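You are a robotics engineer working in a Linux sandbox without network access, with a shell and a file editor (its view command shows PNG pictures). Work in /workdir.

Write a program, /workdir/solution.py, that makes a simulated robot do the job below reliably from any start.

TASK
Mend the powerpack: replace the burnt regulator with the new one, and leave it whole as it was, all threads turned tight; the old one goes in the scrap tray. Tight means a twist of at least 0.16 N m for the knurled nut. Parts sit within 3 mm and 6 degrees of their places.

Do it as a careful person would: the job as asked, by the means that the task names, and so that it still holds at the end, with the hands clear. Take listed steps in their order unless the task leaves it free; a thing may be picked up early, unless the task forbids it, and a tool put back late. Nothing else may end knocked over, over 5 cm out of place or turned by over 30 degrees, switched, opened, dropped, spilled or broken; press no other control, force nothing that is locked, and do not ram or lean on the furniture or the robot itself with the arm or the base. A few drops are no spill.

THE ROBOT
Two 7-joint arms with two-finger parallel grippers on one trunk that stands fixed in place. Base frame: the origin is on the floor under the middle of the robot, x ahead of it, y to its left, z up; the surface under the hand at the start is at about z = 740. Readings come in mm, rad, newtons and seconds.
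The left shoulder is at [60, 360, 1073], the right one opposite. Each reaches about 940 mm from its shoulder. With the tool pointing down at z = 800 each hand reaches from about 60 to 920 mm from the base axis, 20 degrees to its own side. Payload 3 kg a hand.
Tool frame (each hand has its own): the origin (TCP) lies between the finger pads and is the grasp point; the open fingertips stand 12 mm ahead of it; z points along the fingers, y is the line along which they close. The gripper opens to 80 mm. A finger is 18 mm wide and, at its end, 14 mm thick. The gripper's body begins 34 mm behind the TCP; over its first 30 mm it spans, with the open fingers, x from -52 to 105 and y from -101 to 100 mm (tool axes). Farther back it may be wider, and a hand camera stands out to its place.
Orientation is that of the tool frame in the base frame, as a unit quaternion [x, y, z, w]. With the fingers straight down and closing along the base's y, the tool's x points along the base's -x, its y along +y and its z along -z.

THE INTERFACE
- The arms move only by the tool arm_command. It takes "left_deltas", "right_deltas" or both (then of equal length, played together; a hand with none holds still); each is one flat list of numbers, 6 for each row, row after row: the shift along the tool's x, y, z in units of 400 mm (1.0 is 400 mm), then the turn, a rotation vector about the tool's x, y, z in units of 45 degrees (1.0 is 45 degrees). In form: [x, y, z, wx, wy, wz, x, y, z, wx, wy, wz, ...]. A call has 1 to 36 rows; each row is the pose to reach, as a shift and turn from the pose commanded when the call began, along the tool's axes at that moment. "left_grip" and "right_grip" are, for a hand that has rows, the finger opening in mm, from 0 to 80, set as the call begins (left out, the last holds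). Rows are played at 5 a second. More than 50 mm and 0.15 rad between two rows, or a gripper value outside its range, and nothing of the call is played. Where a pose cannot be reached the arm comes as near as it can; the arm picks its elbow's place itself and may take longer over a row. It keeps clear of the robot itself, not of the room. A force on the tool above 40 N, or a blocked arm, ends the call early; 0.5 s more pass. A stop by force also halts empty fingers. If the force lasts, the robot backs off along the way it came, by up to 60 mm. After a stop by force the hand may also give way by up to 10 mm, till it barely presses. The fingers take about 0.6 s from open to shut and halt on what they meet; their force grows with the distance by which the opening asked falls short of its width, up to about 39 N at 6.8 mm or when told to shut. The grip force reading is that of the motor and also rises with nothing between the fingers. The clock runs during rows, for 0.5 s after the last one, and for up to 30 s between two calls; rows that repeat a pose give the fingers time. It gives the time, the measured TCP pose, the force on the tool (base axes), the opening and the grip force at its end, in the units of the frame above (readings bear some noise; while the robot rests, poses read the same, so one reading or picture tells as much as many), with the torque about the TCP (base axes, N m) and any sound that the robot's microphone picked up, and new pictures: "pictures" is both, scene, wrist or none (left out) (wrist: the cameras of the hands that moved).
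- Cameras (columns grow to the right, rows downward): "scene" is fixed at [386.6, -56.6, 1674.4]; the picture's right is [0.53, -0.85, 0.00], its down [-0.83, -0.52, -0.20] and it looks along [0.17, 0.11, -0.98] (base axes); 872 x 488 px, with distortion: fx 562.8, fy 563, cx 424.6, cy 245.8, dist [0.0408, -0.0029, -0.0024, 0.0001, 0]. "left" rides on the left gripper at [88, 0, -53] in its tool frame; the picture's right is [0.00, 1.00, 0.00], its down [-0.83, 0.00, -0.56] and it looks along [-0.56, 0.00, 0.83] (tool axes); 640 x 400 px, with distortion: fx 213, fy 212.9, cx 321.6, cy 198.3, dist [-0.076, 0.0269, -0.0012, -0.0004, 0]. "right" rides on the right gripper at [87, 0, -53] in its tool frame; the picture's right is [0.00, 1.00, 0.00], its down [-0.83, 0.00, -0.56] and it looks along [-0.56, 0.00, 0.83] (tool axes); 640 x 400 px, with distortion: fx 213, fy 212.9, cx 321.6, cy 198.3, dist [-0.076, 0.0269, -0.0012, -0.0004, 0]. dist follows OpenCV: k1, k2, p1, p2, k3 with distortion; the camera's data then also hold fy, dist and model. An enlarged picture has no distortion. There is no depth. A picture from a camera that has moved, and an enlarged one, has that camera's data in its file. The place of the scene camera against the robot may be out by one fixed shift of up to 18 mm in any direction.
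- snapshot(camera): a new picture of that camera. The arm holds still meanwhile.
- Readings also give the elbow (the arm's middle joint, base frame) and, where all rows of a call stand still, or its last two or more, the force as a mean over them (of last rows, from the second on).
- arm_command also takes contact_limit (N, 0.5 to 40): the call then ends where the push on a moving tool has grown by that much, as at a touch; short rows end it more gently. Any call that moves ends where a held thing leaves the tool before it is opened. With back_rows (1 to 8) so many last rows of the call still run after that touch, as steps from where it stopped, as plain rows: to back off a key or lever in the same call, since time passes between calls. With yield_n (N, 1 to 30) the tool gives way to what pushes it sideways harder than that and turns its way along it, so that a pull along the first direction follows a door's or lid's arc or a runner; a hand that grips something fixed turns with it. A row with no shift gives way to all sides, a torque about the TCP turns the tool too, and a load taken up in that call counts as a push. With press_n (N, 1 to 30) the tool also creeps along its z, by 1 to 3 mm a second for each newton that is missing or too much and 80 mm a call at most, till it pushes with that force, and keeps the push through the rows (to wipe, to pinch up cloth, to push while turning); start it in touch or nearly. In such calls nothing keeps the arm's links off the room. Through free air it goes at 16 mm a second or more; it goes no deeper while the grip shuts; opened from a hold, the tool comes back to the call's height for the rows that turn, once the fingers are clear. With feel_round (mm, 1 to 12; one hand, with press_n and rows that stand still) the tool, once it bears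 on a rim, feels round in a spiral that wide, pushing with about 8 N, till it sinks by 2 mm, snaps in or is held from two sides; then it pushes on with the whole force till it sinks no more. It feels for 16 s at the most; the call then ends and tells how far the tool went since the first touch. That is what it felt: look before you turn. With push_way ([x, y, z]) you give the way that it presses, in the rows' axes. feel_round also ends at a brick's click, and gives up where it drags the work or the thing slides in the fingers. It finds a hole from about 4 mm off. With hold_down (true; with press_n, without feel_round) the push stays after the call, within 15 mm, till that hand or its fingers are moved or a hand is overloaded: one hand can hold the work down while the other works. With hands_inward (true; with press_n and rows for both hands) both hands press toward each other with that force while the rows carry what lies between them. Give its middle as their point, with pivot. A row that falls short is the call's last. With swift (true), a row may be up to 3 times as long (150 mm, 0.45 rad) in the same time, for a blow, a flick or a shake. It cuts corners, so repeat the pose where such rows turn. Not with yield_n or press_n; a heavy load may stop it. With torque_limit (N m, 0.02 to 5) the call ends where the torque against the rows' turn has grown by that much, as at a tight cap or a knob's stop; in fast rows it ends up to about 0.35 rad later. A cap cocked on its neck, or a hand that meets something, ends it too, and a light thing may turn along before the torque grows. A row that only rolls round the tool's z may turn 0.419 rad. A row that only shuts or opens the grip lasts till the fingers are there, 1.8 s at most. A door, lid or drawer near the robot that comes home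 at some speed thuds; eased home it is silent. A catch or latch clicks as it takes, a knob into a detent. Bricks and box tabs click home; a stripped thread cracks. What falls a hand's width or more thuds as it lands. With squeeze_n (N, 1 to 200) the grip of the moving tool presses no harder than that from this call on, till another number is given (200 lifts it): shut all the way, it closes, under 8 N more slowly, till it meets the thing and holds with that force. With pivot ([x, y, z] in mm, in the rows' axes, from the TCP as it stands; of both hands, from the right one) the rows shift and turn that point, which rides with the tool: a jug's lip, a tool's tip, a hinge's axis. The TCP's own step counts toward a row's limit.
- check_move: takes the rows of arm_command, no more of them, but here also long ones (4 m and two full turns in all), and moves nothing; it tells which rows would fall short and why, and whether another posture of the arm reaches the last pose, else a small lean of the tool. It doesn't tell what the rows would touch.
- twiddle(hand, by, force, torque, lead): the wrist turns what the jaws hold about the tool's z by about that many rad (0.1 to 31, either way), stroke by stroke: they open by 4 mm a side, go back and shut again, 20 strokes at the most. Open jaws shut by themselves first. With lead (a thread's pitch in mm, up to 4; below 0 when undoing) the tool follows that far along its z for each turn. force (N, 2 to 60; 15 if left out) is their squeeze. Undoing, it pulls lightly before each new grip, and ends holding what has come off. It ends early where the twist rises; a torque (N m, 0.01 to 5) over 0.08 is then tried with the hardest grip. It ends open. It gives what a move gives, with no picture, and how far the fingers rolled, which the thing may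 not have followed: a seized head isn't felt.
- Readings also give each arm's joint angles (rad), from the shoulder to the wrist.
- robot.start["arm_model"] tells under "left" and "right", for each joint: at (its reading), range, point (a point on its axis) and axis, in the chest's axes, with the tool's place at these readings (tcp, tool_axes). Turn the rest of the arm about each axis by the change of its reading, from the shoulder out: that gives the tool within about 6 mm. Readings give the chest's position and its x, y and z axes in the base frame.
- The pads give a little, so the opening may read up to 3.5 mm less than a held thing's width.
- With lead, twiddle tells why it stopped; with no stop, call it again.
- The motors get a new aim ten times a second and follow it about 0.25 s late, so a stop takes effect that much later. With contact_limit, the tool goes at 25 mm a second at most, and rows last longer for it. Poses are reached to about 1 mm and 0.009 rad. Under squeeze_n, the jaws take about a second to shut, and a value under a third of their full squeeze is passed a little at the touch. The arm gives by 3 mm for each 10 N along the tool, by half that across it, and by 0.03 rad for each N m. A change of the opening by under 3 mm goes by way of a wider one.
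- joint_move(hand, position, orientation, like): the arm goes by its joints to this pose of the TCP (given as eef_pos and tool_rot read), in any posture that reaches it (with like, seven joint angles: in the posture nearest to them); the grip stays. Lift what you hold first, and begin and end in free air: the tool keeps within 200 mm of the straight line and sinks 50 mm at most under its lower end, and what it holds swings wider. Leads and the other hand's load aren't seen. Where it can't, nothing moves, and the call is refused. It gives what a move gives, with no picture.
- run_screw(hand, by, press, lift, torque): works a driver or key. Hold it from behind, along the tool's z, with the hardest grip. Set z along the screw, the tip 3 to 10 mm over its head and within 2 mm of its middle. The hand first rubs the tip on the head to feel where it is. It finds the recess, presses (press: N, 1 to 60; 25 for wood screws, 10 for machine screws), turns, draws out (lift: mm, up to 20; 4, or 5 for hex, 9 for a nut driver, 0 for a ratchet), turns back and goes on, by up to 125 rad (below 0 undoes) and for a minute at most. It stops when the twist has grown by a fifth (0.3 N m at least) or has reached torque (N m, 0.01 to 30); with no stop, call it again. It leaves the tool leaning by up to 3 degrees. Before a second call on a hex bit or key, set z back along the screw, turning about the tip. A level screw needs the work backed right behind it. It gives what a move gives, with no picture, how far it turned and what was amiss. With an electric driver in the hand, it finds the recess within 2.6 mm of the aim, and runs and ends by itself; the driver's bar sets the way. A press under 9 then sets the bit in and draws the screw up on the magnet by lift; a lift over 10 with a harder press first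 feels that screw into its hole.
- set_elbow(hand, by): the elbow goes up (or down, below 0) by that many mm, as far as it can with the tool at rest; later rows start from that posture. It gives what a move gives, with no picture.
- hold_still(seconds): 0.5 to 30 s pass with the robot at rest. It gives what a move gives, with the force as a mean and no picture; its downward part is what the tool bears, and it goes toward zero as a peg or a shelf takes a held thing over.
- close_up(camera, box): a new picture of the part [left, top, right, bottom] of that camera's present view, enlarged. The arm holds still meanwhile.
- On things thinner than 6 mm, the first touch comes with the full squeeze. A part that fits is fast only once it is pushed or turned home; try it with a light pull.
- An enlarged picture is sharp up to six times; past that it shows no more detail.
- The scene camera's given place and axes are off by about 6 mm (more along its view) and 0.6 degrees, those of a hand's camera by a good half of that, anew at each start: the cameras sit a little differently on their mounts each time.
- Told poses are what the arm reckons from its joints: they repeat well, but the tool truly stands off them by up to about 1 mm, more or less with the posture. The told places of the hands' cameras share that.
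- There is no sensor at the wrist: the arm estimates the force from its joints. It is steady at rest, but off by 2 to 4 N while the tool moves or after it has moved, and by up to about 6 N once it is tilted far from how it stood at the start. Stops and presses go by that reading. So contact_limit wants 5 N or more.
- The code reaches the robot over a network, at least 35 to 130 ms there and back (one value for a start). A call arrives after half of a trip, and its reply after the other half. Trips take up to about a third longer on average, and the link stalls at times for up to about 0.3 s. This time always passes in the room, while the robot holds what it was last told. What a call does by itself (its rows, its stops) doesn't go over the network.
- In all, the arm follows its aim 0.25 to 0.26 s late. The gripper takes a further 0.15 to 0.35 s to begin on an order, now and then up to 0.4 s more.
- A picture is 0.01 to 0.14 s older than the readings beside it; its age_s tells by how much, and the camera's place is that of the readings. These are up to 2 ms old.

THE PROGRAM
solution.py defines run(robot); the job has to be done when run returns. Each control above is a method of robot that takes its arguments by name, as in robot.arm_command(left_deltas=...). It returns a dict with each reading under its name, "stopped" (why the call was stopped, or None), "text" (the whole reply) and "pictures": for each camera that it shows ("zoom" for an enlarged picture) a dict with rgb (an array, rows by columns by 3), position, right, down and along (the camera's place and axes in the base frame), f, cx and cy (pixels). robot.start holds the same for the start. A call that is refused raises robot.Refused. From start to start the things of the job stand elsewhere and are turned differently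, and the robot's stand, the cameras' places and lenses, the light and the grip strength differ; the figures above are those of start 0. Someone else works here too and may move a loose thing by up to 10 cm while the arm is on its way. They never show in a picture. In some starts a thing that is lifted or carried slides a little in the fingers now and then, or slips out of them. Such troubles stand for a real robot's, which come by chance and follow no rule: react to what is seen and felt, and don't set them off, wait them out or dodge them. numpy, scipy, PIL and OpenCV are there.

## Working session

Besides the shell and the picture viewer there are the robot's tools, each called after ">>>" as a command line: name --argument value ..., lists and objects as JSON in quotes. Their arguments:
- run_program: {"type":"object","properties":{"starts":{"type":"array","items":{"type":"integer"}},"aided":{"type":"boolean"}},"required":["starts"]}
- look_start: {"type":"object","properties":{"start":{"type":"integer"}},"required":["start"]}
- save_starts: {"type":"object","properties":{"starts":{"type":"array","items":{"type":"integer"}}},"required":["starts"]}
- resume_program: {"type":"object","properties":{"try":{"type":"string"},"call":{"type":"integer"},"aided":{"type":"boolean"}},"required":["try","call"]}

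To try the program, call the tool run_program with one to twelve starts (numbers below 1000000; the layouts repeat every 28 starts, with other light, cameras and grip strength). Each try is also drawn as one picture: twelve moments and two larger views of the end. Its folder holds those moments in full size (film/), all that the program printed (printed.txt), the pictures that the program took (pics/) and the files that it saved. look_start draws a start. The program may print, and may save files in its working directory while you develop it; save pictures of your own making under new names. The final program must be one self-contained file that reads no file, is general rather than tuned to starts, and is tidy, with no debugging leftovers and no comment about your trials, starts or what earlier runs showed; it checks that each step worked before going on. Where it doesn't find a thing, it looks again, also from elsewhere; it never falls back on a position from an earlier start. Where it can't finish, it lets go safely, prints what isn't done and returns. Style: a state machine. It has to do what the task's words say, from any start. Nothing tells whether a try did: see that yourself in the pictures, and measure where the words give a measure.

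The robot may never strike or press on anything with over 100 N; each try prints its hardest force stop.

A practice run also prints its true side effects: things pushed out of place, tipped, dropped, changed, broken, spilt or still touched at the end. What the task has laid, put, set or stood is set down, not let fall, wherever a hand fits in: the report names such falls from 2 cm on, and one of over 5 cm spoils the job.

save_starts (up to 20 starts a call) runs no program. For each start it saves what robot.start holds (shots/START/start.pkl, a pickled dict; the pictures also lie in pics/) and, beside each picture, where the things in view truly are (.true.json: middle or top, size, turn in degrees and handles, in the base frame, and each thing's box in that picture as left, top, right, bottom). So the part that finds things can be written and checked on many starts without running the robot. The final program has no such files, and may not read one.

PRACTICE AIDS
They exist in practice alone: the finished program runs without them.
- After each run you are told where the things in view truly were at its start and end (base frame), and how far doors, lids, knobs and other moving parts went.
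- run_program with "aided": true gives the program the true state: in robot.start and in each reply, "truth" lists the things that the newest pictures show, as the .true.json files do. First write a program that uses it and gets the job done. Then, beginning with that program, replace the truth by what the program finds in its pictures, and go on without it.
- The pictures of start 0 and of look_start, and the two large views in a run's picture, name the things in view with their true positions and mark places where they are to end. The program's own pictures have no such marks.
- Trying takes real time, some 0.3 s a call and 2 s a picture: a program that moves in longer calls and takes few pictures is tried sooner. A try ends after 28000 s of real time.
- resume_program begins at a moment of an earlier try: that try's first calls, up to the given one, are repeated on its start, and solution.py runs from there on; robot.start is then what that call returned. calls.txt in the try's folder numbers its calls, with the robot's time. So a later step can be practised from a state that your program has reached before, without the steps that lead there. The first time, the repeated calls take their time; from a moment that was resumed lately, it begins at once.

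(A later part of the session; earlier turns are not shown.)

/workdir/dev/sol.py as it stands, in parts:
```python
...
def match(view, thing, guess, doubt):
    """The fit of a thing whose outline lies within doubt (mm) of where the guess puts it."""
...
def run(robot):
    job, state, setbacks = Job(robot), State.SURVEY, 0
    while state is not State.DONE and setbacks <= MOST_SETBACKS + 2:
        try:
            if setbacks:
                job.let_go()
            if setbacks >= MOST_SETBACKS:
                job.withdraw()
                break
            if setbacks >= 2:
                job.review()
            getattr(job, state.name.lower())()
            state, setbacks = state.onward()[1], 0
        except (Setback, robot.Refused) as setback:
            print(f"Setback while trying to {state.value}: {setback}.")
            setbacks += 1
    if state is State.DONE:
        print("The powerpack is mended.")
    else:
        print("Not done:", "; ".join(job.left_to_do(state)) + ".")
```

```bash
cd /workdir; cat > dev/pull_stat.py <<'EOF'
import re,glob,numpy as np
pat=re.compile(r'\s*[\d.]+ #(\d+)\s+([lr]) (\d+) (\{.*?\}) \[(\S+) (\S+) (\S+)\] yaw (\S+) F \[(\S+) (\S+) (\S+)\] Tz \S+ gap (\S+)')
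for f in sorted(glob.glob('/workdir/runs/0[34]*_start*/log.txt')):
    state=''; L=[]
    for l in open(f):
        m=re.search(r'#(\d+) ===== (\w+)',l)
        if m: state=m.group(2)
        m=pat.match(l)
        if m: L.append((state,int(m.group(3)),m.group(4),float(m.group(7)),float(m.group(8)),np.array([float(m.group(k)) for k in (9,10,11)]),float(m.group(12))))
    out={'UNDO_NUT':[],'START_NUT':[]}; turns=0
    for a,b,c in zip(L,L[1:],L[2:]):
        if b[0]=='UNDO_NUT' and 'squeeze' in a[2] and b[1]>1 and b[2]=='{}' and b[6]<25: turns+=((b[4]-a[4])%360)/360
        if b[0] in out and a[1]>1 and (a[2]=='{}' or 'press_n' in a[2]) and a[6]<25 and a[6]>20 and b[1]==1 and b[2]=='{}' and abs(b[3]-a[3])<4 and abs(b[4]-a[4])<3:
            out[b[0]].append('%s%.1f/%.0f'%('%.1f:'%turns if b[0]=='UNDO_NUT' else '',b[3]-a[3],b[5][2]-a[5][2]))
    if '044_start679856' not in f: print(f.split('/')[-2][:12],' '.join(out['UNDO_NUT'][-7:]),'| S',' '.join(out['START_NUT']))
EOF
python3 dev/pull_stat.py | cut -c1-150
```

```text
030_start112 4.7:0.0/-4 4.9:0.0/-3 5.1:0.0/-3 5.4:0.0/-3 5.6:0.0/-4 5.8:0.0/-3 6.0:1.9/-2 | S 0.0/-3
030_start113 4.6:0.0/-4 4.9:0.0/-7 5.2:0.0/-3 5.5:0.0/-5 5.8:0.0/-3 6.1:1.9/-1 | S 0.0/-6
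030_start120 4.9:0.0/-4 5.3:0.0/-4 5.6:0.0/-3 6.0:2.1/-1 | S 0.0/-5
030_start121 4.8:0.1/-6 5.2:0.0/-4 5.6:-0.1/-3 6.0:1.5/-6 | S 0.4/-6
030_start125 4.7:0.0/-5 5.2:0.0/-5 5.6:0.0/-5 6.0:0.8/-3 6.5:1.7/-2 | S 0.0/-4
030_start128 4.7:0.0/-4 5.2:0.0/-4 5.6:0.1/-5 6.0:1.8/-2 | S 0.0/-4
030_start130 4.7:0.0/-6 5.0:0.0/-5 5.3:0.0/-4 5.6:0.0/-5 5.8:0.0/-4 6.1:0.8/-4 6.4:2.3/0 | S 0.1/-5
030_start132 4.8:0.0/-4 5.2:0.1/-5 5.6:0.0/-4 6.1:1.6/-1 | S 0.0/-7
030_start134 4.8:0.0/-3 5.2:0.0/-5 5.6:0.0/-4 6.1:1.1/-4 6.5:1.5/0 | S 0.1/-3
030_start135 4.7:0.0/-4 5.2:0.1/-3 5.6:0.0/-5 6.0:1.9/-0 | S 0.0/-3
030_start138 4.7:0.0/-3 5.2:0.0/-5 5.6:0.0/-4 6.0:2.2/-0 | S 0.0/-4
030_start139 4.7:0.1/-2 5.2:0.0/-4 5.6:0.1/-3 6.0:2.4/-1 | S 0.0/-3
032_start143 4.7:0.0/-9 5.2:0.0/-5 5.6:0.0/-6 6.0:1.4/-2 | S 0.0/-5
032_start149 4.8:0.1/-4 5.2:0.1/-5 5.6:0.1/-4 6.1:1.9/-1 | S 
032_start162 4.7:0.0/-4 5.2:0.1/-4 5.6:0.0/-5 6.0:1.9/-0 | S 
032_start169 4.7:0.0/-4 5.0:0.0/-4 5.4:0.0/-4 5.7:0.0/-4 6.0:2.4/-2 | S 
032_start170 4.7:0.0/-3 5.2:0.0/-3 5.6:0.0/-3 6.0:2.1/-1 | S 0.0/-4
032_start181 4.8:0.1/-4 5.2:0.0/-4 5.6:0.0/-6 6.0:2.2/-0 | S 0.0/-5
033_start197 4.6:0.0/-4 4.9:0.1/-3 5.2:0.0/-4 5.5:0.0/-7 5.8:0.0/-2 6.1:2.1/-0 | S 0.0/-4
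033_start199 4.7:0.1/-5 5.2:0.0/-6 5.6:0.0/-6 6.0:2.2/-3 | S 0.0/-6
033_start200 4.7:0.0/-5 5.2:0.1/-4 5.6:0.1/-4 6.0:2.0/0 | S 0.0/-5
033_start204 4.9:0.0/-3 5.3:0.0/-4 5.6:0.1/-4 6.0:2.1/-2 | S 0.0/-4
033_start205 4.7:0.0/-7 5.2:0.0/-5 5.6:0.0/-6 6.0:1.5/-1 | S 0.0/-5
033_start209 4.7:0.1/-5 5.2:0.0/-5 5.6:0.1/-5 6.0:2.7/-0 | S 0.0/-3
033_start212 4.7:0.0/-4 5.2:0.0/-3 5.6:0.0/-3 6.0:1.2/-1 6.5:1.2/0 6.9:1.2/-0 7.3:2.0/-1 | S 0.0/-3
033_start216 4.8:0.0/-4 5.2:0.0/-3 5.6:0.0/-5 6.1:0.4/-3 6.5:2.1/-2 | S 0.0/-6
033_start218 4.7:0.0/-4 5.2:0.0/-3 5.6:0.0/-4 6.0:2.0/-0 | S 0.0/-7
033_start220 4.6:0.1/-2 4.9:0.1/-4 5.2:0.0/-4 5.5:0.0/-3 5.8:0.0/-4 6.1:1.9/-1 | S 0.1/-7
033_start223 4.8:0.1/-4 5.2:0.0/-4 5.6:0.0/-3 6.0:0.5/-3 6.5:1.8/-0 | S 0.0/-2
033_start233 4.7:0.0/-7 5.2:0.0/-6 5.6:0.1/-6 6.0:1.6/-1 | S 0.0/-5
034_start225 4.8:0.1/-5 5.1:0.0/-4 5.4:0.0/-4 5.8:0.0/-5 6.1:1.3/-0 6.4:0.9/2 6.7:2.5/0 | S 
034_start226 4.7:0.0/-2 5.2:-0.1/-4 5.6:0.0/-3 6.0:0.1/-2 6.5:1.4/-1 | S 
034_start227 4.8:0.0/-5 5.2:0.0/-5 5.6:0.0/-5 6.1:2.0/-2 | S 
034_start230 4.8:0.1/-4 5.2:0.0/-4 5.6:0.0/-3 6.0:1.2/-1 6.5:1.7/-1 | S 
036_start226 4.7:0.0/-4 5.2:0.1/-4 5.6:0.0/-4 6.0:0.9/-2 6.5:1.8/-1 | S 0.0/-4
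036_start252 4.7:0.0/-4 5.2:0.0/-3 5.6:0.0/-3 6.0:1.0/-2 6.5:2.1/0 | S 0.0/-4
036_start257 4.7:0.0/-4 5.2:0.0/-2 5.6:0.1/-2 6.0:1.8/-2 | S 0.1/-4
036_start258 4.8:0.2/-3 5.2:0.3/-2 5.6:0.2/-4 6.0:2.4/-1 | S 0.0/-5
036_start259 4.8:0.0/-5 5.2:0.1/-5 5.6:0.1/-5 6.1:2.2/-2 | S 0.0/-5
036_start262 4.7:0.0/-5 5.2:0.0/-4 5.6:0.1/-5 6.0:1.5/-1 | S 0.0/-5
036_start263 4.7:0.0/-5 5.2:0.0/-4 5.6:0.0/-5 6.0:0.6/-3 6.5:2.3/-0 | S 
036_start264 4.7:0.0/-4 5.2:0.0/-4 5.6:0.0/-4 6.0:2.1/0 | S 0.0/-3
036_start266 4.8:0.0/-2 5.2:0.1/-5 5.6:0.0/-7 6.1:1.3/-1 | S 0.0/-3
036_start267 4.7:0.1/-4 5.2:0.0/-4 5.6:0.0/-4 6.0:2.1/-1 | S 
036_start269 4.7:0.0/-3 5.2:0.0/-4 5.6:0.0/-5 6.0:0.3/-4 6.5:1.3/-3 6.9:2.2/-2 | S 0.0/-3
036_start270 4.7:0.0/-5 5.0:0.0/-4 5.3:0.0/-6 5.6:0.1/-4 5.8:0.0/-4 6.1:0.6/0 6.4:2.2/-0 | S 0.0/-3
038_start1 4.7:0.0/-4 5.0:0.0/-4 5.4:0.0/-4 5.7:0.0/-4 6.0:0.0/-4 6.4:1.7/-1 | S 0.3/0 0.2/0 1.3/0 -0.1/0 1.3/0 -0.2/0 -0.1/1
038_start2 4.7:0.0/-6 5.2:0.0/-3 5.6:0.0/-5 6.0:2.2/-1 | S 
038_start5 4.8:0.0/-5 5.2:0.0/-4 5.6:0.0/-4 6.0:1.5/-2 | S 
038_start8 4.5:0.0/-4 4.9:0.0/-4 5.2:0.0/-3 5.6:0.0/-4 5.9:0.0/-4 6.2:2.4/0 | S 
039_start1 4.7:0.1/-4 5.0:0.0/-4 5.4:0.1/-3 5.7:0.0/-4 6.0:0.1/-4 6.4:2.0/-1 | S 
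039_start2 4.7:0.1/-4 5.2:0.1/-5 5.6:0.0/-5 6.0:1.1/-2 6.5:2.4/1 | S 
039_start3 4.7:0.1/-6 5.2:0.1/-5 5.6:0.0/-5 6.0:1.4/-1 | S 
039_start5 4.7:0.0/-4 5.2:0.0/-4 5.6:0.0/-4 6.0:1.7/1 | S 
040_start1 4.7:0.0/-3 5.0:0.0/-3 5.4:0.0/-4 5.7:0.0/-4 6.0:1.8/-1 | S 0.0/-6
040_start2 4.7:0.0/-3 5.2:0.1/-4 5.6:0.0/-4 6.0:1.4/-3 | S 0.0/-0 0.0/-4
040_start3 4.7:0.0/-5 5.2:0.0/-6 5.6:0.0/-5 6.0:0.7/-3 6.5:1.8/-1 | S -0.3/2 0.1/-4
040_start5 4.7:0.0/-4 5.2:0.0/-4 5.6:0.0/-4 6.0:0.7/-2 6.5:2.0/0 | S 0.1/-0 0.0/-5
041_start263 4.7:0.0/-3 5.2:0.0/-4 5.6:0.0/-4 6.0:1.2/-3 6.5:2.4/-0 | S 0.0/-4
041_start267 4.7:0.0/-4 5.2:0.0/-5 5.6:0.0/-4 6.0:0.6/-3 6.5:1.7/0 | S 0.0/-4
041_start271 4.7:0.0/-4 5.2:0.0/-3 5.6:0.0/-4 6.0:1.8/0 | S 0.1/-4
041_start272 4.7:0.0/-4 5.2:0.1/-3 5.6:0.0/-4 6.0:2.0/-1 | S 
041_start273 4.7:0.0/-2 5.2:0.0/-4 5.6:0.1/-6 6.0:2.0/-0 | S 0.0/-3
041_start274 4.7:0.0/-4 5.2:0.1/-4 5.6:0.0/-4 6.0:0.7/-2 6.5:1.8/-1 | S 0.0/-4
041_start275 4.7:0.1/-4 5.2:0.0/-5 5.6:0.1/-4 6.0:1.5/-2 | S 0.0/-4
041_start276 4.7:0.0/-4 5.0:0.0/-4 5.3:0.0/-3 5.5:0.0/-4 5.8:0.1/-3 6.1:1.9/-0 | S 0.0/-4
041_start277 4.7:0.0/-3 5.2:0.0/-4 5.6:0.0/-6 6.0:2.3/-2 | S 0.0/-4
041_start278 4.7:0.0/-4 5.2:0.0/-4 5.6:0.0/-5 6.0:1.7/-3 | S 0.0/-3
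041_start279 4.7:0.0/-2 5.2:0.0/-4 5.6:0.0/-4 6.0:2.0/-1 | S 0.0/-4
041_start280 4.7:0.0/-4 5.2:0.0/-3 5.6:0.0/-4 6.0:2.2/0 | S 0.0/-4
042_start272 4.7:0.0/-4 5.2:0.1/-3 5.6:0.0/-5 6.0:1.8/-1 | S 0.1/-4
042_start281 4.7:0.0/-4 5.0:0.1/-5 5.3:0.0/-4 5.5:0.0/-4 5.8:0.0/-6 6.1:1.6/-1 | S 0.0/-6
042_start282 4.7:0.0/-4 5.2:0.0/-3 5.6:0.1/-4 6.0:0.5/-2 6.5:2.9/-0 | S 0.0/-4
042_start283 4.7:0.0/-5 5.2:0.0/-5 5.6:0.0/-4 6.0:1.6/-1 | S 0.0/-4
042_start284 4.7:0.0/-4 5.2:0.0/-4 5.6:0.0/-4 6.0:1.6/1 | S 0.0/-4
042_start285 4.7:0.0/-2 5.2:0.0/-4 5.6:0.0/-4 6.0:2.6/1 | S 0.0/-3
042_start286 4.7:0.0/-4 5.2:0.0/-4 5.6:0.1/-4 6.0:1.8/-1 | S 0.0/-3
042_start287 4.7:0.0/-5 5.2:0.1/-4 5.6:0.0/-4 6.0:2.5/-0 | S 0.0/-5
042_start288 4.8:0.1/-3 5.1:0.0/-4 5.5:0.0/-4 5.8:0.0/-4 6.1:1.8/-1 | S 0.0/-4
042_start289 4.7:0.0/-6 5.2:0.0/-6 5.6:0.0/-8 6.0:0.1/-6 6.5:1.8/-2 | S 0.0/-4
042_start290 4.8:0.0/-4 5.2:0.0/-4 5.6:0.0/-4 6.1:2.5/0 | S 0.0/-3
042_start291 4.7:0.0/-4 5.2:0.0/-4 5.6:0.0/-5 6.0:0.0/-4 6.5:0.5/-3 6.9:1.4/-3 | S 0.0/-4
044_start718 4.7:0.0/-3 5.2:0.0/-4 5.6:0.0/-3 6.0:0.8/-2 6.5:1.8/-0 | S 0.1/-4
```

```bash
cd /workdir; cat > dev/zstat2.py <<'EOF'
import re,glob,sys,numpy as np
rows=[]
for f in sorted(glob.glob('/workdir/runs/0[34]*_start*/log.txt')):
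    if re.search('runs/03[89]|runs/040',f): continue
    hand=None; D={h:dict(held=[],cov=[],base=[],low=[],sink=[]) for h in 'lr'}; state=''
    for l in open(f):
        m=re.match(r'\s*[\d.]+ #(\d+)\s+([lr]) \d+ ',l)
        if m: hand=m.group(2)
        m=re.search(r'#(\d+) ===== (\w+)',l)
        if m: state=m.group(2)
        if hand is None: continue
        m=re.search(r'load (new regulator|cover|heat sink|burnt regulator) share (\S+)/.*ERR \[(\S+) (\S+) (\S+)\] yaw \S+ tilt \S+/[01]$',l)
        if m and float(m.group(2))>.7: D[hand]['held'].append(float(m.group(5)))
        m=re.search(r'glance (cover|powerpack base) share (\S+)/.*ERR \[(\S+) (\S+) (\S+)\]',l)
        if m and float(m.group(2))>.7 and 'NONE' not in l:
            if m.group(1)=='cover' and state in('START_NUT','TIGHTEN_NUT'): D[hand]['cov'].append(float(m.group(5)))
            if m.group(1)!='cover' and state in('FIT_NEW','FIT_SINK','FIT_COVER'): D[hand]['base'].append(float(m.group(5)))
        m=re.search(r'lower (new regulator|cover|heat sink) height (\S+)',l)
        if m and state.startswith('FIT') and abs(float(m.group(2)))<4: D[hand]['low'].append(float(m.group(2)))
    for h in 'lr':
        d=D[h]
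        if len(d['held'])>=4: rows.append((f.split('/')[-2][:12]+h,*[np.median(d[k]) if d[k] else np.nan for k in ('held','cov','base','low')]))
A=np.array([r[1:] for r in rows])
for r in sorted(rows,key=lambda r:r[1])[:8]+sorted(rows,key=lambda r:r[1])[-8:]: print('%-14s held %5.1f cover %5.1f base %5.1f touch %5.1f'%r)
print('mean',np.nanmean(A,0),'sd',np.nanstd(A,0))
for i in range(4):
    print([ '%.2f+-%.2f'%(np.nanmean(A[:,j]-A[:,i]),np.nanstd(A[:,j]-A[:,i])) for j in range(4)])
EOF
python3 dev/zstat2.py
```

```text
044_start679r  held  -2.2 cover  -2.3 base  -2.5 touch  -0.1
041_start271r  held  -0.8 cover   nan base  -1.1 touch  -0.2
030_start135r  held  -0.7 cover  -0.2 base  -0.3 touch  -0.6
036_start258r  held  -0.7 cover  -0.6 base  -0.8 touch  -0.1
034_start225l  held  -0.6 cover   nan base   nan touch   nan
036_start270r  held  -0.6 cover  -0.3 base  -1.0 touch   0.3
042_start290l  held  -0.6 cover   nan base  -0.6 touch   0.8
030_start134r  held  -0.4 cover   nan base  -0.3 touch   0.1
030_start121r  held   0.6 cover   0.8 base   0.7 touch  -0.1
041_start274r  held   0.7 cover   nan base  -0.2 touch   0.4
036_start262r  held   0.8 cover   0.1 base  -0.2 touch   0.8
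044_start679l  held   0.9 cover   nan base   nan touch   0.9
036_start252l  held   0.9 cover   1.1 base   1.1 touch   0.1
034_start230r  held   1.2 cover   nan base   nan touch   nan
036_start257r  held   1.4 cover   1.3 base   1.1 touch   0.8
036_start258l  held   1.6 cover   nan base   nan touch   nan
mean [ 0.08263158  0.13467742 -0.15952381  0.05238095] sd [0.4676238  0.50205936 0.48430585 0.4296943 ]
['0.00+-0.00', '0.05+-0.29', '-0.21+-0.30', '-0.01+-0.55']
['-0.05+-0.29', '0.00+-0.00', '-0.27+-0.20', '-0.05+-0.64']
['0.21+-0.30', '0.27+-0.20', '0.00+-0.00', '0.20+-0.69']
['0.01+-0.55', '0.05+-0.64', '-0.20+-0.69', '0.00+-0.00']
```

```bash
cd /workdir; sed -n '70,136p' dev/src/10_geometry.py; sed -n '605,680p' runs/044_start679856/log.txt | cut -c1-210
```

```text
def spun(pose, angle):
    """The pose turned about the vertical through its own origin."""
    turned = flat_pose(0, 0, 0, angle) @ pose
    turned[:3, 3] = pose[:3, 3]
    return turned


def turn_of(pose):
    return Rotation.from_matrix(pose[:3, :3]).as_rotvec()


def offset(start, end):
    """Shift and rotation vector from one pose to another, in the first one's axes."""
    step = inverse(start) @ end
    return np.r_[step[:3, 3], turn_of(step)]


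def yaw_of(pose):
    return math.atan2(pose[1, 0], pose[0, 0])


def tilt_of(pose):
    return math.acos(np.clip(pose[2, 2], -1, 1))


def levelled(pose, z):
    return flat_pose(pose[0, 3], pose[1, 3], z, yaw_of(pose))


def wrap(angle):
    return (angle + math.pi) % (2 * math.pi) - math.pi


def apart(one, other):
    """The level distance between two poses."""
    return float(np.linalg.norm(one[:2, 3] - other[:2, 3]))


def heading(angle):
    return np.array([math.cos(angle), math.sin(angle), 0.0])


def box_points(xs, ys, zs):
    return np.stack(np.meshgrid(xs, ys, zs, indexing="ij"), -1).reshape(-1, 3).astype(float)


def level_grid(xs, ys):
    """Points at height zero, in rows along x and columns along y."""
    return box_points(xs, ys, [0]).reshape(len(xs), len(ys), 3)


def spaced(half, step):
    """Even steps from -half to half, none longer than step."""
    return np.linspace(-half, half, math.ceil(2 * half / step) + 1)


def poses_at(places, turns):
    """Each of the turns at each of the places."""
    poses = np.tile(np.array(turns), (len(places), 1, 1, 1))
    poses[..., :3, 3] = places[:, None]
    return poses.reshape(-1, 4, 4)


def carry_all(poses, points):
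    return points @ poses[:, :3, :3].transpose(0, 2, 1) + poses[:, None, :3, 3]
 612.7 #518 glance powerpack base share 0.89/122  m59 step [0.5 0.3 -0.5] -0.1 ERR [-0.9 -0.5 -2.2] yaw -0.2 tilt 0.2/0  
 614.8 #519   r 7 {'right_grip': 43.0} [678.7 61.0 846.7] yaw -167 F [0.6 0.4 -1.5] Tz -0.06 gap 42.5 0.1 J[0.7 0.9 -0.1 1.3 0.1 1.0 0.3] E[297 -177 1204]   
 614.8 #520 glance new regulator share 0.79/75  m29 step [0.1 1.0 -0.5] 0.0 ERR [-2.3 -0.6 -0.8] yaw 0.2 tilt 0.2/0  
 616.5 #521   r 5 {} [678.8 62.9 779.4] yaw -167 F [-0.1 -1.0 -0.5] Tz 0.00 gap 42.5 0.0 J[0.7 1.0 -0.1 1.2 0.1 0.9 0.3] E[309 -170 1165]   
 616.5 #522 glance new regulator share 1.00/75  m45 step [1.4 0.7 -1.5] 0.0 ERR [-0.9 0.0 -2.3] yaw 0.2 tilt 0.6/0  
 618.5 #523   r 6 {'contact_limit': 8} [680.0 62.8 754.9] yaw -167 F [0.3 -0.5 -0.2] Tz -0.05 gap 42.5 0.0 J[0.7 1.1 -0.1 1.2 0.1 0.9 0.3] E[314 -168 1146]   
 619.9 #524   r 1 {'squeeze_n': 25, 'right_grip': 0.0} [680.0 62.8 755.0] yaw -167 F [0.2 -0.4 -0.1] Tz -0.05 gap 33.5 21.6 J[0.7 1.1 -0.1 1.2 0.1 0.9 0.3] E[314 -168 1146]   
 621.0 #525   r 2 {'contact_limit': 12} [680.6 63.2 761.8] yaw -167 F [0.5 -1.0 -1.3] Tz -0.15 gap 33.5 21.8 J[0.7 1.1 -0.1 1.2 0.1 0.9 0.3] E[313 -169 1150]   
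 622.6 #526   r 5 {} [680.2 62.8 853.4] yaw -167 F [-0.7 1.1 -1.8] Tz -0.22 gap 33.5 22.0 J[0.7 0.9 -0.2 1.3 0.1 1.0 0.3] E[296 -176 1204]   
 622.6 #527 load new regulator share 1.00/61 step [-0.9 0.1 -0.6] [-0.0 0.1 -0.1] ERR [-0.1 0.1 -3.0] yaw 0.1 tilt 0.4/0
 624.9 #528   r 7 {} [687.7 -123.4 852.0] yaw -144 F [1.3 1.3 -1.7] Tz -0.09 gap 33.5 21.6 J[0.5 0.6 -0.1 1.7 0.1 0.8 -0.3] E[294 -256 1276]   
 624.9 #529 load new regulator share 1.00/61 step [-0.1 0.0 0.0] [0.0 0.0 0.0] ERR [-0.6 -0.7 -1.4] yaw -0.2 tilt 0.2/1
 624.9 #530 glance powerpack base share 0.96/48  m26 step [-2.3 -1.8 -0.2] -0.0 ERR [-3.2 -2.2 -2.5] yaw -0.2 tilt 0.2/0 load 
 628.1 #531   r 11 {'contact_limit': 8} [687.4 -122.9 804.1] yaw -144 F [-0.5 0.9 0.1] Tz 0.03 gap 33.5 21.8 J[0.4 0.7 -0.1 1.7 0.1 0.7 -0.3] E[310 -250 1252]   
 628.1 #532 load new regulator share 1.00/61 step [-0.0 0.0 0.0] [0.0 0.1 0.0] ERR [-0.9 -0.1 -1.3] yaw -0.2 tilt 0.3/1
 633.7 #533   r 22 {'contact_limit': 9} [687.9 -123.0 776.2] yaw -144 F [-0.9 -0.7 0.6] Tz 0.00 gap 33.5 22.2 J[0.5 0.8 -0.1 1.7 0.1 0.7 -0.3] E[318 -242 1235]  STOP stopped in row 22 (right hand): the force on
 633.7 #533 lower new regulator height -0.1 off [-0.3 0.4 -0.1 0.1 0.2 -0.2]
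 633.7 #534 load new regulator share 0.84/61 step [0.1 -0.0 -0.0] [-0.1 -0.1 -0.0] ERR [-0.4 -0.4 -2.2] yaw -0.3 tilt 0.2/0
 635.1 #535   r 1 {'right_grip': 42.0} [687.8 -123.0 776.1] yaw -144 F [-0.8 -0.6 -0.1] Tz -0.01 gap 42.5 0.1 J[0.5 0.8 -0.1 1.7 0.1 0.7 -0.3] E[318 -242 1235]   
 636.5 #536   r 3 {'contact_limit': 10} [687.3 -123.2 798.0] yaw -144 F [-1.0 0.5 -0.3] Tz -0.18 gap 42.5 0.0 J[0.5 0.8 -0.1 1.7 0.1 0.7 -0.3] E[311 -245 1248]   
 637.5 #537   r 2 {} [687.4 -123.1 847.0] yaw -144 F [-1.3 0.6 -1.0] Tz -0.11 gap 42.5 0.1 J[0.5 0.7 -0.1 1.7 0.1 0.8 -0.3] E[295 -253 1273]   
 637.5 #538 glance new regulator share 0.87/75  m35 step [0.0 -0.5 0.2] -0.1 ERR [-0.9 -0.7 -1.9] yaw -0.3 tilt 0.6/0  REL [0.27 0.39 0.20 -0.10 -0.39 -0.09]
 637.5 #538 ===== FIT_SINK turns 6.00 real 1050
 637.5 #538 plan heat sink right turn 0 lean 0 skew 0 cost 1  [688 -122 775]
 639.2 #539   r 1 {'right_grip': 47.0} [688.5 -121.5 864.8] yaw -144 F [-0.4 0.4 -0.7] Tz -0.05 gap 47.6 0.0 J[0.5 0.6 -0.1 1.7 0.1 0.8 -0.3] E[290 -255 1280]   
 639.2 #540 glance powerpack base share 0.88/122  m58 step [-0.5 -0.7 -0.3] -0.1 ERR [-1.4 -1.2 -2.6] yaw -0.2 tilt 0.4/0  
 642.3 #541   r 8 {'right_grip': 47.0} [639.3 101.2 850.5] yaw -157 F [-1.8 -0.7 -2.5] Tz -0.13 gap 47.6 0.1 J[0.7 0.9 -0.1 1.3 0.1 1.0 0.2] E[282 -167 1215]   
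 643.2 #542   r 1 {} [633.7 129.4 848.5] yaw -159 F [-1.1 0.0 -1.0] Tz -0.10 gap 47.6 0.0 J[0.8 0.9 -0.1 1.2 0.1 1.0 0.3] E[282 -156 1198]   
 643.2 #543 glance heat sink share 0.79/124  m44 step [-0.3 1.1 -0.7] 0.3 ERR [-2.1 -1.0 -0.9] yaw 0.4 tilt 0.1/0  
 645.7 #544   r 5 {} [633.7 130.7 781.4] yaw -159 F [-2.0 0.6 -1.6] Tz -0.08 gap 47.6 0.1 J[0.8 1.0 -0.1 1.2 0.1 0.9 0.3] E[292 -148 1160]   
 645.7 #545 glance heat sink share 0.82/124  m50 step [1.2 0.8 -1.4] -0.3 ERR [-0.9 -0.2 -2.3] yaw 0.1 tilt 0.1/0  
 647.8 #546   r 6 {'contact_limit': 8} [634.9 130.8 757.6] yaw -159 F [-2.2 0.5 -1.3] Tz 0.03 gap 47.6 0.0 J[0.8 1.1 -0.1 1.2 0.1 0.9 0.3] E[296 -145 1144]   
 649.4 #547   r 1 {'squeeze_n': 25, 'right_grip': 0.0} [634.4 130.9 757.7] yaw -159 F [-1.9 0.4 -1.1] Tz 0.02 gap 37.4 23.8 J[0.8 1.1 -0.1 1.2 0.1 0.9 0.3] E[295 -145 1145]   
 650.3 #548   r 2 {'contact_limit': 12} [634.6 130.8 763.6] yaw -159 F [-1.7 0.3 -2.4] Tz -0.07 gap 37.4 23.6 J[0.8 1.1 -0.1 1.2 0.1 0.9 0.3] E[295 -146 1148]   
 651.9 #549   r 5 {} [634.8 131.1 854.3] yaw -159 F [-0.7 0.1 -2.7] Tz -0.05 gap 37.4 23.5 J[0.8 0.9 -0.1 1.2 0.1 1.0 0.3] E[280 -154 1200]   
 651.9 #550 load heat sink share 0.98/105 step [-0.9 0.0 0.3] [-0.1 -0.5 -0.2] ERR [-0.4 0.4 -3.0] yaw 0.2 tilt 0.6/0
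 654.6 #551   r 9 {} [687.1 -122.9 864.7] yaw -144 F [-1.3 0.3 -1.5] Tz -0.16 gap 37.4 23.0 J[0.5 0.6 -0.1 1.7 0.1 0.8 -0.3] E[289 -256 1281]   
 654.6 #552 load heat sink share 0.90/105 step [0.1 0.0 -0.1] [0.1 -0.0 -0.0] ERR [-0.5 0.7 -2.5] yaw -0.6 tilt 0.8/0
 654.6 #553 glance powerpack base share 0.96/48  m26 step [0.0 -0.1 -0.0] -0.0 ERR [-1.3 -1.3 -2.6] yaw -0.2 tilt 0.4/0 load 
 658.2 #554   r 13 {'contact_limit': 8} [686.9 -123.6 806.7] yaw -144 F [-1.2 0.5 -0.1] Tz 0.03 gap 37.4 23.4 J[0.5 0.7 -0.1 1.7 0.1 0.7 -0.3] E[308 -248 1254]   
 658.2 #555 load heat sink share 0.99/105 step [0.0 -0.0 -0.0] [-0.0 -0.0 -0.0] ERR [-0.5 -0.1 -2.5] yaw 0.0 tilt 0.4/0
 661.5 #556   r 12 {'contact_limit': 9} [687.7 -122.7 794.9] yaw -144 F [-2.8 -0.5 6.1] Tz -0.03 gap 37.4 23.6 J[0.5 0.8 -0.1 1.7 0.1 0.7 -0.3] E[312 -246 1247]   
 661.5 #556 lower heat sink height -0.1 off [-0.8 -0.2 -0.0 0.1 0.1 0.2]
 661.5 #557 load heat sink share 0.94/105 step [0.0 0.0 0.0] [0.1 -0.1 0.0] ERR [-0.7 -0.1 -2.3] yaw 0.0 tilt 0.4/0
 663.3 #558   r 1 {'right_grip': 46.0} [687.6 -122.8 794.9] yaw -144 F [-1.1 0.0 -0.2] Tz -0.04 gap 45.6 0.0 J[0.5 0.8 -0.1 1.7 0.1 0.7 -0.3] E[312 -247 1247]   
 664.8 #559   r 3 {'contact_limit': 10} [686.6 -123.4 812.9] yaw -144 F [0.0 0.0 -1.9] Tz -0.04 gap 45.6 0.0 J[0.5 0.7 -0.1 1.7 0.1 0.7 -0.3] E[306 -249 1258]   
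 665.7 #560   r 2 {} [687.4 -123.5 861.2] yaw -144 F [-0.4 0.1 -2.4] Tz -0.14 gap 45.6 0.1 J[0.5 0.6 -0.1 1.7 0.1 0.8 -0.3] E[290 -257 1281]   
 665.7 #561 glance heat sink share 0.94/124  m63 step [0.0 -0.1 0.2] 0.2 ERR [-1.2 -0.9 -2.1] yaw -0.0 tilt 0.5/0  REL [0.00 0.08 0.18 -0.09 -0.08 0.20]
 665.7 #561 ===== FIT_COVER turns 6.00 real 1094
 665.7 #561 plan cover right turn 0 lean 0 skew 0 cost 1  [725 -96 749]
 667.3 #562   r 1 {'right_grip': 49.0} [686.5 -123.5 884.2] yaw -144 F [1.1 1.4 -1.7] Tz -0.11 gap 48.8 0.0 J[0.5 0.6 -0.1 1.7 0.1 0.8 -0.3] E[283 -260 1290]   
 667.3 #563 glance powerpack base share 0.90/122  m60 step [-0.0 0.1 -0.1] 0.0 ERR [-1.4 -1.2 -2.7] yaw -0.2 tilt 0.5/0  
 669.8 #564   r 9 {'right_grip': 49.0} [551.6 -109.7 876.6] yaw -73 F [-0.8 0.1 -1.7] Tz -0.09 gap 48.8 0.1 J[0.3 0.3 0.1 2.2 -0.1 0.6 -1.3] E[221 -291 1349]   
 670.8 #565   r 2 {} [521.5 -106.7 875.4] yaw -58 F [-0.7 -1.1 -0.6] Tz -0.03 gap 48.8 0.1 J[0.3 0.3 0.2 2.3 -0.1 0.6 -1.6] E[207 -297 1358]   
 670.8 #566 glance cover share 1.00/144  m86 step [2.1 1.4 -0.6] -0.1 ERR [0.9 0.3 -1.6] yaw -0.6 tilt 0.3/0  
 672.4 #567   r 4 {} [522.9 -104.6 826.3] yaw -58 F [-2.0 0.1 0.2] Tz 0.05 gap 48.8 0.1 J[0.3 0.4 0.2 2.3 -0.1 0.5 -1.5] E[238 -285 1336]   
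 672.4 #568 glance cover share 1.00/131  m79 step [-0.2 -0.1 0.2] 0.1 ERR [0.7 0.2 -1.4] yaw -0.6 tilt 0.3/0  
 674.3 #569   r 6 {'contact_limit': 8} [522.2 -104.7 805.6] yaw -58 F [0.4 0.6 -1.1] Tz -0.03 gap 48.8 0.1 J[0.3 0.4 0.2 2.3 -0.2 0.4 -1.5] E[250 -281 1326]   
 676.0 #570   r 1 {'squeeze_n': 200, 'right_grip': 0.0} [522.1 -104.7 805.6] yaw -58 F [0.4 0.8 -1.1] Tz -0.04 gap 39.4 39.3 J[0.3 0.4 0.2 2.3 -0.2 0.4 -1.5] E[250 -281 1326]   
 676.9 #571   r 2 {'contact_limit': 12} [522.2 -104.9 810.9] yaw -58 F [-0.2 0.2 -3.1] Tz -0.13 gap 39.4 39.7 J[0.3 0.4 0.2 2.3 -0.2 0.5 -1.5] E[247 -282 1329]   
 678.5 #572   r 5 {} [521.8 -104.7 902.6] yaw -58 F [-0.8 1.6 -2.7] Tz -0.07 gap 39.4 38.9 J[0.3 0.2 0.2 2.3 -0.1 0.7 -1.6] E[192 -303 1366]   
 678.5 #573 load cover share 0.98/108 step [1.3 0.0 0.3] [-0.1 -0.3 0.2] ERR [0.4 -0.4 -1.6] yaw -0.6 tilt 0.5/0
 681.5 #574   r 11 {} [687.7 -122.9 902.3] yaw -144 F [-2.2 -0.3 -2.2] Tz 0.05 gap 39.4 38.6 J[0.4 0.6 -0.1 1.7 0.1 0.9 -0.3] E[279 -265 1296]   
 681.5 #575 load cover share 0.96/108 step [0.2 0.0 -0.1] [0.0 -0.0 -0.0] ERR [-0.6 -1.5 -1.9] yaw -0.1 tilt 0.6/0
 685.6 #576   r 16 {'contact_limit': 8} [687.7 -123.1 831.0] yaw -145 F [-0.4 -0.2 -2.0] Tz 0.03 gap 39.4 39.0 J[0.4 0.7 -0.1 1.7 0.1 0.7 -0.3] E[302 -256 1266]   
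 685.6 #577 load cover share 0.98/108 step [-0.1 0.1 0.1] [0.1 0.0 -0.0] ERR [-1.3 -0.8 -2.3] yaw -0.5 tilt 0.6/0
 689.7 #578   r 14 {'contact_limit': 9} [688.5 -122.4 817.1] yaw -144 F [-0.3 -0.5 -1.8] Tz -0.02 gap 39.4 39.1 J[0.4 0.7 -0.1 1.7 0.1 0.7 -0.3] E[308 -254 1258]  STOP stopped in row 14 (right hand): the force 
 689.7 #578 lower cover height 0.6 off [-0.6 0.2 0.5 0.0 -0.2 -0.1]
 689.7 #579 load cover share 0.98/109 step [0.2 0.0 0.1] [-0.0 -0.2 0.0] ERR [-0.9 -1.0 -2.3] yaw -0.3 tilt 0.8/0
 691.1 #580   r 1 {'right_grip': 48.0} [687.5 -122.4 817.3] yaw -144 F [0.1 -0.4 -2.0] Tz -0.04 gap 48.4 0.2 J[0.4 0.7 -0.1 1.7 0.1 0.7 -0.3] E[307 -254 1259]   
 692.5 #581   r 3 {'contact_limit': 10} [687.5 -122.7 839.2] yaw -144 F [0.1 -0.5 -1.9] Tz -0.09 gap 48.4 0.1 J[0.4 0.7 -0.1 1.7 0.1 0.8 -0.3] E[300 -258 1270]   
 693.5 #582   r 2 {} [687.9 -122.7 886.8] yaw -144 F [-1.5 0.1 -2.0] Tz -0.08 gap 48.4 0.0 J[0.4 0.6 -0.1 1.7 0.1 0.8 -0.3] E[284 -265 1290]   
 693.5 #583 glance cover share 1.00/144  m86 step [-0.3 -0.1 0.2] -0.2 ERR [-0.6 -1.2 -2.5] yaw -0.4 tilt 0.6/0  REL [0.27 -0.10 0.20 0.00 -0.10 -0.17]
 693.5 #583 ===== START_NUT turns 6.00 real 1136
 693.5 #583 plan knurled nut right turn 0 lean 0 skew 0 cost 0  [736 -88 808]
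 695.2 #584   r 4 {'right_grip': 32.0} [736.4 -87.9 892.4] yaw -174 F [0.3 1.4 -0.3] Tz -0.10 gap 32.4 0.0 J[0.5 0.8 -0.1 1.4 0.1 1.0 0.2] E[311 -239 1244]   
```

```bash
cd /workdir; cat runs/0[1-4]*_start*/printed.txt 2>/dev/null | grep -i "setback" | sed -E 's/Setback while trying to //; s/stopped in row [0-9]+ \((left|right) hand\): //; s/(left|right) arm/arm/' | cut -c1-170 | sort | uniq -c | sort -rn | head -70
```

```text
     17 seat the heat sink: the heat sink was not where it had been seen.
     14 Setback (seat the new regulator): the new regulator does not go on its seat
     12 start the nut on its thread: the arm stopped on its way: out of reach.
     12 seat the new regulator: the arm stopped lifting the new regulator: the held thing left the tool; the commanded pose is now the measured one.
     10 lay the heat sink aside: the arm stopped on its way: out of reach.
      9 seat the new regulator: the fingers did not close on the powerpack base.
      9 seat the new regulator: no hand can move the pack from where it stands.
      9 seat the heat sink: no room can be made round the heat sink.
      9 seat the heat sink: no hand can turn the heat sink over where it lies.
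      9 seat the cover: the cover was not where it had been seen.
      8 start the nut on its thread: no hand can move the knurled nut from where it lies.
      8 seat the new regulator: the new regulator was not where it had been seen.
      8 seat the new regulator: the new regulator lies out of reach.
      8 seat the new regulator: the new regulator is nowhere to be seen.
      8 lay the heat sink aside: no hand can turn the heat sink over where it lies.
      8 Setback (seat the heat sink): the heat sink is not in the fingers as it should be
      7 Setback (put the pack back where it stood): the knurled nut was not where it had been seen
      6 start the nut on its thread: the knurled nut is nowhere to be seen.
      6 seat the heat sink: the arm stopped lifting the heat sink: the held thing left the tool; the commanded pose is now the measured one.
      6 put the burnt regulator in the scrap tray: the arm stopped lifting the burnt regulator: the held thing left the tool; the commanded pose is now the measured one.
      6 Setback (lay the cover aside): the cover was not where it had been seen
      5 start the nut on its thread: the knurled nut was not where it had been seen.
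      5 start the nut on its thread: the knurled nut does not sit well enough in the fingers.
      5 seat the new regulator: the arm stopped on its way: out of reach.
      5 seat the new regulator: no hand can move the new regulator from where it lies.
      5 seat the heat sink: the heat sink is nowhere to be seen.
      4 undo the nut and lay it aside: the arm stopped lowering the knurled nut: the held thing left the tool; the commanded pose is now the measured one.
      3 start the nut on its thread: the arm stopped on its way: the held thing left the tool; the commanded pose is now the measured one.
      3 seat the new regulator: the arm stopped on its way: the held thing left the tool; the commanded pose is now the measured one.
      3 seat the heat sink: the arm stopped on its way: the held thing left the tool; the commanded pose is now the measured one.
      3 put the burnt regulator in the scrap tray: the burnt regulator was not where it had been seen.
      3 lay the heat sink aside: the arm stopped lowering the heat sink: the force on the tool changed by as much as was asked; the commanded pose now lies on the row's line, as 
      3 Setback (seat the heat sink): the heat sink was not where it had been seen
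      2 seat the heat sink: the heat sink does not come upright.
      2 put the burnt regulator in the scrap tray: the burnt regulator has slipped from the fingers.
      2 lay the heat sink aside: the powerpack base was not where it had been seen.
      2 lay the cover aside: the arm stopped lifting the cover: the held thing left the tool; the commanded pose is now the measured one.
      1 undo the nut and lay it aside: the arm stopped lowering the knurled nut: out of reach.
      1 start the nut on its thread: the knurled nut does not go on its seat.
      1 start the nut on its thread: the arm stopped lowering the knurled nut: the held thing left the tool; the commanded pose is now the measured one.
      1 start the nut on its thread: the arm stopped lowering the knurled nut: the arm was blocked; the commanded pose is now the measured one.
      1 start the nut on its thread: the arm stopped lifting the cover: the held thing left the tool; the commanded pose is now the measured one.
      1 seat the new regulator: the powerpack base was not where it had been seen.
      1 seat the new regulator: the new regulator has slipped from the fingers.
      1 seat the new regulator: the new regulator does not sit well enough in the fingers.
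      1 seat the new regulator: the arm stopped lowering the new regulator: the held thing left the tool; the commanded pose is now the measured one.
      1 seat the heat sink: the powerpack base was not where it had been seen.
      1 seat the heat sink: the heat sink lies otherwise than was planned for.
      1 seat the heat sink: the heat sink does not go on its seat.
      1 seat the heat sink: the arm stopped on its way: the arm was blocked; the commanded pose is now the measured one.
      1 seat the heat sink: the arm stopped on its way: the arm was blocked (forearm on something outside); the commanded pose is now the measured one.
      1 seat the heat sink: the arm stopped lowering the heat sink: the held thing left the tool; the commanded pose is now the measured one.
      1 put the burnt regulator in the scrap tray: the powerpack base was not where it had been seen.
      1 put the burnt regulator in the scrap tray: the arm stopped on its way: the held thing left the tool; the commanded pose is now the measured one.
      1 lay the heat sink aside: the powerpack base is nowhere to be seen.
      1 lay the heat sink aside: the arm stopped lowering the new regulator: the force on the tool changed by as much as was asked; the commanded pose now lies on the row's line,
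      1 lay the heat sink aside: the arm stopped lowering the heat sink: the held thing left the tool; the commanded pose is now the measured one.
      1 lay the heat sink aside: the arm stopped lowering the heat sink: out of reach.
      1 lay the cover aside: the arm stopped lowering the cover: the held thing left the tool; the commanded pose is now the measured one.
      1 Setback (seat the new regulator): the new regulator was not where it had been seen
      1 Setback (lay the cover aside): the arm stopped lifting the cover: the held thing left the tool; the commanded pose is now the measured one
```

```bash
cd /workdir; cat dev/drops.py; cat dev/nutlog.py; for d in runs/03[0-9]* runs/04[0-9]*; do [ -f $d/log.txt ] && grep -H -B1 -A0 -E "left the tool|has slipped" $d/log.txt | grep -E "left the tool|has slipped" | grep SETBACK | cut -c1-150; done
```

```text
import random as _random
_drop = dict(rows=None)
_play = Arm.play
def _play2(self, poses, grip=None, free=True, **o):
    if self.load and _drop["rows"] is not None and grip is None:
        k = _drop["rows"]
        if k < len(poses):
            _drop["rows"] = None
            if k: _play(self, poses[:k], None, free, **o)
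            _say("DROP", self.load.name, "foot at", _r((self.pose @ self.held)[:3, 3]))
            _play(self, poses[k:k + 4], round(self.gap + 3.6), free, **o)
            _play(self, [self.aim] * 3, 0, False)
            return False
        _drop["rows"] -= len(poses)
    return _play(self, poses, grip, free, **o)
Arm.play = _play2

def _record(job, arm, part, tag):
    t = _truth[_NAMES.get(part.name, part.name)]
    k = dict(thing=part.name, mount=arm.mount, gap=arm.gap, table=(job.scene.table.pose, job.scene.table.half), poses={x.name: (x.pose, x.seated, x.lost) for x in job.scene.things})
    arm.snapshot(); wide = _now["pic"]; t = _truth[_NAMES.get(part.name, part.name)]
    r = 22 if part.round else max(part.size) / 2 + 14
    if arm.zoom(box_points((-r, r), (-r, r), (-15, 15)) + t["centre"]) is not None: _keep("fall_" + tag, wide=wide, **k)

def _drops(job, part, spots, times):
    scene = job.scene
    for _ in range(times):
        try:
            job.locate(part)
            _drop["rows"] = _random.randint(3, 20)
            arm, goal = job.fetch(part, spots, is_upright if part is not scene.old else lambda g: True)
            job.travel(arm, job.hover(arm, goal @ inverse(arm.held)))
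            _drop["rows"] = 1; job.descend(arm, goal, 30)
        except Setback: pass
        _drop["rows"] = None
        try:
            job.let_go(); arm = next(a for a in job.arms if not a.parked)
            job.robot.snapshot(camera="scene"); arm.snapshot()
            t = _truth[_NAMES.get(part.name, part.name)]
            _record(job, arm, part, part.name[:3])
            job.travel(arm, scene.lookout(arm, 0)); _record(job, arm, part, part.name[:3])
            t = _truth[_NAMES.get(part.name, part.name)]
            _say("FELL", part.name, t); print("FELL", part.name[:7], "tilt", t["tilt"], "z", t["foot_top_z"])
            if t["tilt"] > 6:
                if t["centre"][2] > 730:
                    x, y, _ = arm.shoulder - t["centre"]
                    for turn in (-50, 50):
                        tool = tool_down(np.add(t["centre"], (0, 0, 100)), math.atan2(y, x) + turn * DEG)
                        tool = arm.drawn_in(tool, 690); tool = shifted(tool, scene.table.pose[:3, 1] * min(scene.table.to_wall(carry(tool, arm.points())).min() - 20, 0))
                        job.travel(arm, job.above(arm, tool), 60); _record(job, arm, part, part.name[:3])
                job.locate(part)
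        except Setback as e:
            print("LOST", part.name, e); return False
    return True

def run(robot):
    global _log
    _log = open("log.txt", "w"); _now["t0"] = _time.time(); _random.seed(str(robot.start["left_eef_pos"]))
    job = Job(_Robot(robot)); scene = job.scene
    try:
        job.survey(); job.make_room(); job.undo_nut()
        if _drops(job, scene.nut, scene.seat_spots, 4): job.lay_aside(scene.nut, scene.nut_spots)
        job.lift_cover(); job.lift_sink()
        _drops(job, scene.old, scene.tray_spots, 3)
        _drops(job, scene.new, scene.seat_spots, 3)
        _drops(job, scene.sink, scene.seat_spots, 3)
        _drops(job, scene.cover, scene.seat_spots, 2)
    except Setback as e: print("END", e)
    _say("END")


def _nl(r, self, arm, *a, **k):
    t, b = _truth.get("knurled nut", {}), _truth.get("powerpack base", {})
    _say("STROKE %.0f undone %.2f nut" % (r / DEG, self.scene.undone), t.get("centre"), t.get("yaw"), t.get("tilt"), "base", b.get("centre"), b.get("yaw"))
_wrap(Job, "stroke", after=_nl)
runs/030_start121/log.txt: 240.0 #174 !!!!! SETBACK the right arm stopped lifting the new regulator: stopped in row 5 (right hand): the held thing lef
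runs/030_start121/log.txt: 255.1 #186 !!!!! SETBACK the right arm stopped lifting the new regulator: stopped in row 5 (right hand): the held thing lef
runs/030_start125/log.txt: 263.4 #200 !!!!! SETBACK the left arm stopped lifting the heat sink: stopped in row 5 (left hand): the held thing left the 
runs/030_start128/log.txt: 255.6 #189 !!!!! SETBACK the new regulator has slipped from the fingers
runs/032_start143/log.txt: 133.6 #96 !!!!! SETBACK the right arm stopped lowering the knurled nut: stopped in row 15 (right hand): the held thing left
runs/032_start143/log.txt: 238.2 #169 !!!!! SETBACK the right arm stopped lifting the cover: stopped in row 3 (right hand): the held thing left the to
runs/032_start143/log.txt: 501.9 #337 !!!!! SETBACK the right arm stopped lifting the burnt regulator: stopped in row 3 (right hand): the held thing l
runs/032_start149/log.txt: 207.1 #146 !!!!! SETBACK the right arm stopped lowering the knurled nut: stopped in row 12 (right hand): the held thing lef
runs/032_start149/log.txt: 224.5 #157 !!!!! SETBACK the right arm stopped lifting the cover: stopped in row 4 (right hand): the held thing left the to
runs/032_start149/log.txt: 421.6 #294 !!!!! SETBACK the right arm stopped lifting the new regulator: stopped in row 5 (right hand): the held thing lef
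runs/032_start162/log.txt: 221.5 #190 !!!!! SETBACK the right arm stopped lowering the knurled nut: stopped in row 10 (right hand): the held thing lef
runs/032_start162/log.txt: 501.7 #382 !!!!! SETBACK the left arm stopped lifting the new regulator: stopped in row 5 (left hand): the held thing left 
runs/032_start170/log.txt: 418.5 #305 !!!!! SETBACK the right arm stopped on its way: stopped in row 18 (right hand): the held thing left the tool; th
runs/032_start170/log.txt: 489.4 #348 !!!!! SETBACK the right arm stopped lowering the new regulator: stopped in row 9 (right hand): the held thing le
runs/032_start170/log.txt:1423.6 #943 !!!!! SETBACK the left arm stopped lifting the heat sink: stopped in row 5 (left hand): the held thing left the 
runs/032_start170/log.txt:1603.7 #1066 !!!!! SETBACK the left arm stopped lowering the heat sink: stopped in row 8 (left hand): the held thing left th
runs/032_start170/log.txt:1798.9 #1190 !!!!! SETBACK the right arm stopped on its way: stopped in row 7 (right hand): the held thing left the tool; th
runs/033_start212/log.txt: 343.3 #242 !!!!! SETBACK the right arm stopped on its way: stopped in row 9 (right hand): the held thing left the tool; the
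runs/033_start223/log.txt: 235.6 #176 !!!!! SETBACK the left arm stopped on its way: stopped in row 9 (left hand): the held thing left the tool; the c
runs/034_start230/log.txt: 199.2 #142 !!!!! SETBACK the right arm stopped lowering the heat sink: stopped in row 17 (right hand): the held thing left 
runs/036_start267/log.txt: 248.2 #177 !!!!! SETBACK the right arm stopped lifting the new regulator: stopped in row 5 (right hand): the held thing lef
runs/036_start267/log.txt: 303.3 #216 !!!!! SETBACK the right arm stopped lifting the new regulator: stopped in row 5 (right hand): the held thing lef
runs/036_start267/log.txt: 335.9 #249 !!!!! SETBACK the right arm stopped on its way: stopped in row 6 (right hand): the held thing left the tool; the
runs/036_start267/log.txt: 338.2 #254 !!!!! SETBACK the right arm stopped on its way: stopped in row 1 (right hand): the held thing left the tool; the
runs/038_start1/log.txt: 195.7 #143 !!!!! SETBACK the left arm stopped lowering the cover: stopped in row 9 (left hand): the held thing left the tool;
runs/038_start1/log.txt: 519.1 #391 !!!!! SETBACK the left arm stopped lifting the cover: stopped in row 2 (left hand): the held thing left the tool; 
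runs/038_start2/log.txt: 203.9 #154 !!!!! SETBACK the burnt regulator has slipped from the fingers
runs/039_start2/log.txt: 140.9 #105 !!!!! SETBACK the right arm stopped lowering the knurled nut: stopped in row 14 (right hand): the held thing left 
runs/040_start1/log.txt: 287.8 #215 !!!!! SETBACK the left arm stopped on its way: stopped in row 11 (left hand): the held thing left the tool; the co
runs/040_start2/log.txt: 326.0 #238 !!!!! SETBACK the right arm stopped lifting the heat sink: stopped in row 5 (right hand): the held thing left the 
runs/040_start2/log.txt: 349.4 #256 !!!!! SETBACK the right arm stopped lifting the heat sink: stopped in row 5 (right hand): the held thing left the 
runs/041_start267/log.txt: 286.2 #213 !!!!! SETBACK the right arm stopped lifting the heat sink: stopped in row 5 (right hand): the held thing left th
runs/041_start272/log.txt: 167.6 #115 !!!!! SETBACK the right arm stopped lowering the knurled nut: stopped in row 9 (right hand): the held thing left
runs/041_start272/log.txt: 276.9 #196 !!!!! SETBACK the left arm stopped lifting the new regulator: stopped in row 5 (left hand): the held thing left 
runs/041_start277/log.txt: 201.2 #150 !!!!! SETBACK the burnt regulator has slipped from the fingers
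runs/041_start277/log.txt: 263.9 #198 !!!!! SETBACK the left arm stopped lifting the new regulator: stopped in row 5 (left hand): the held thing left 
runs/041_start280/log.txt: 287.8 #209 !!!!! SETBACK the left arm stopped lifting the heat sink: stopped in row 5 (left hand): the held thing left the 
```

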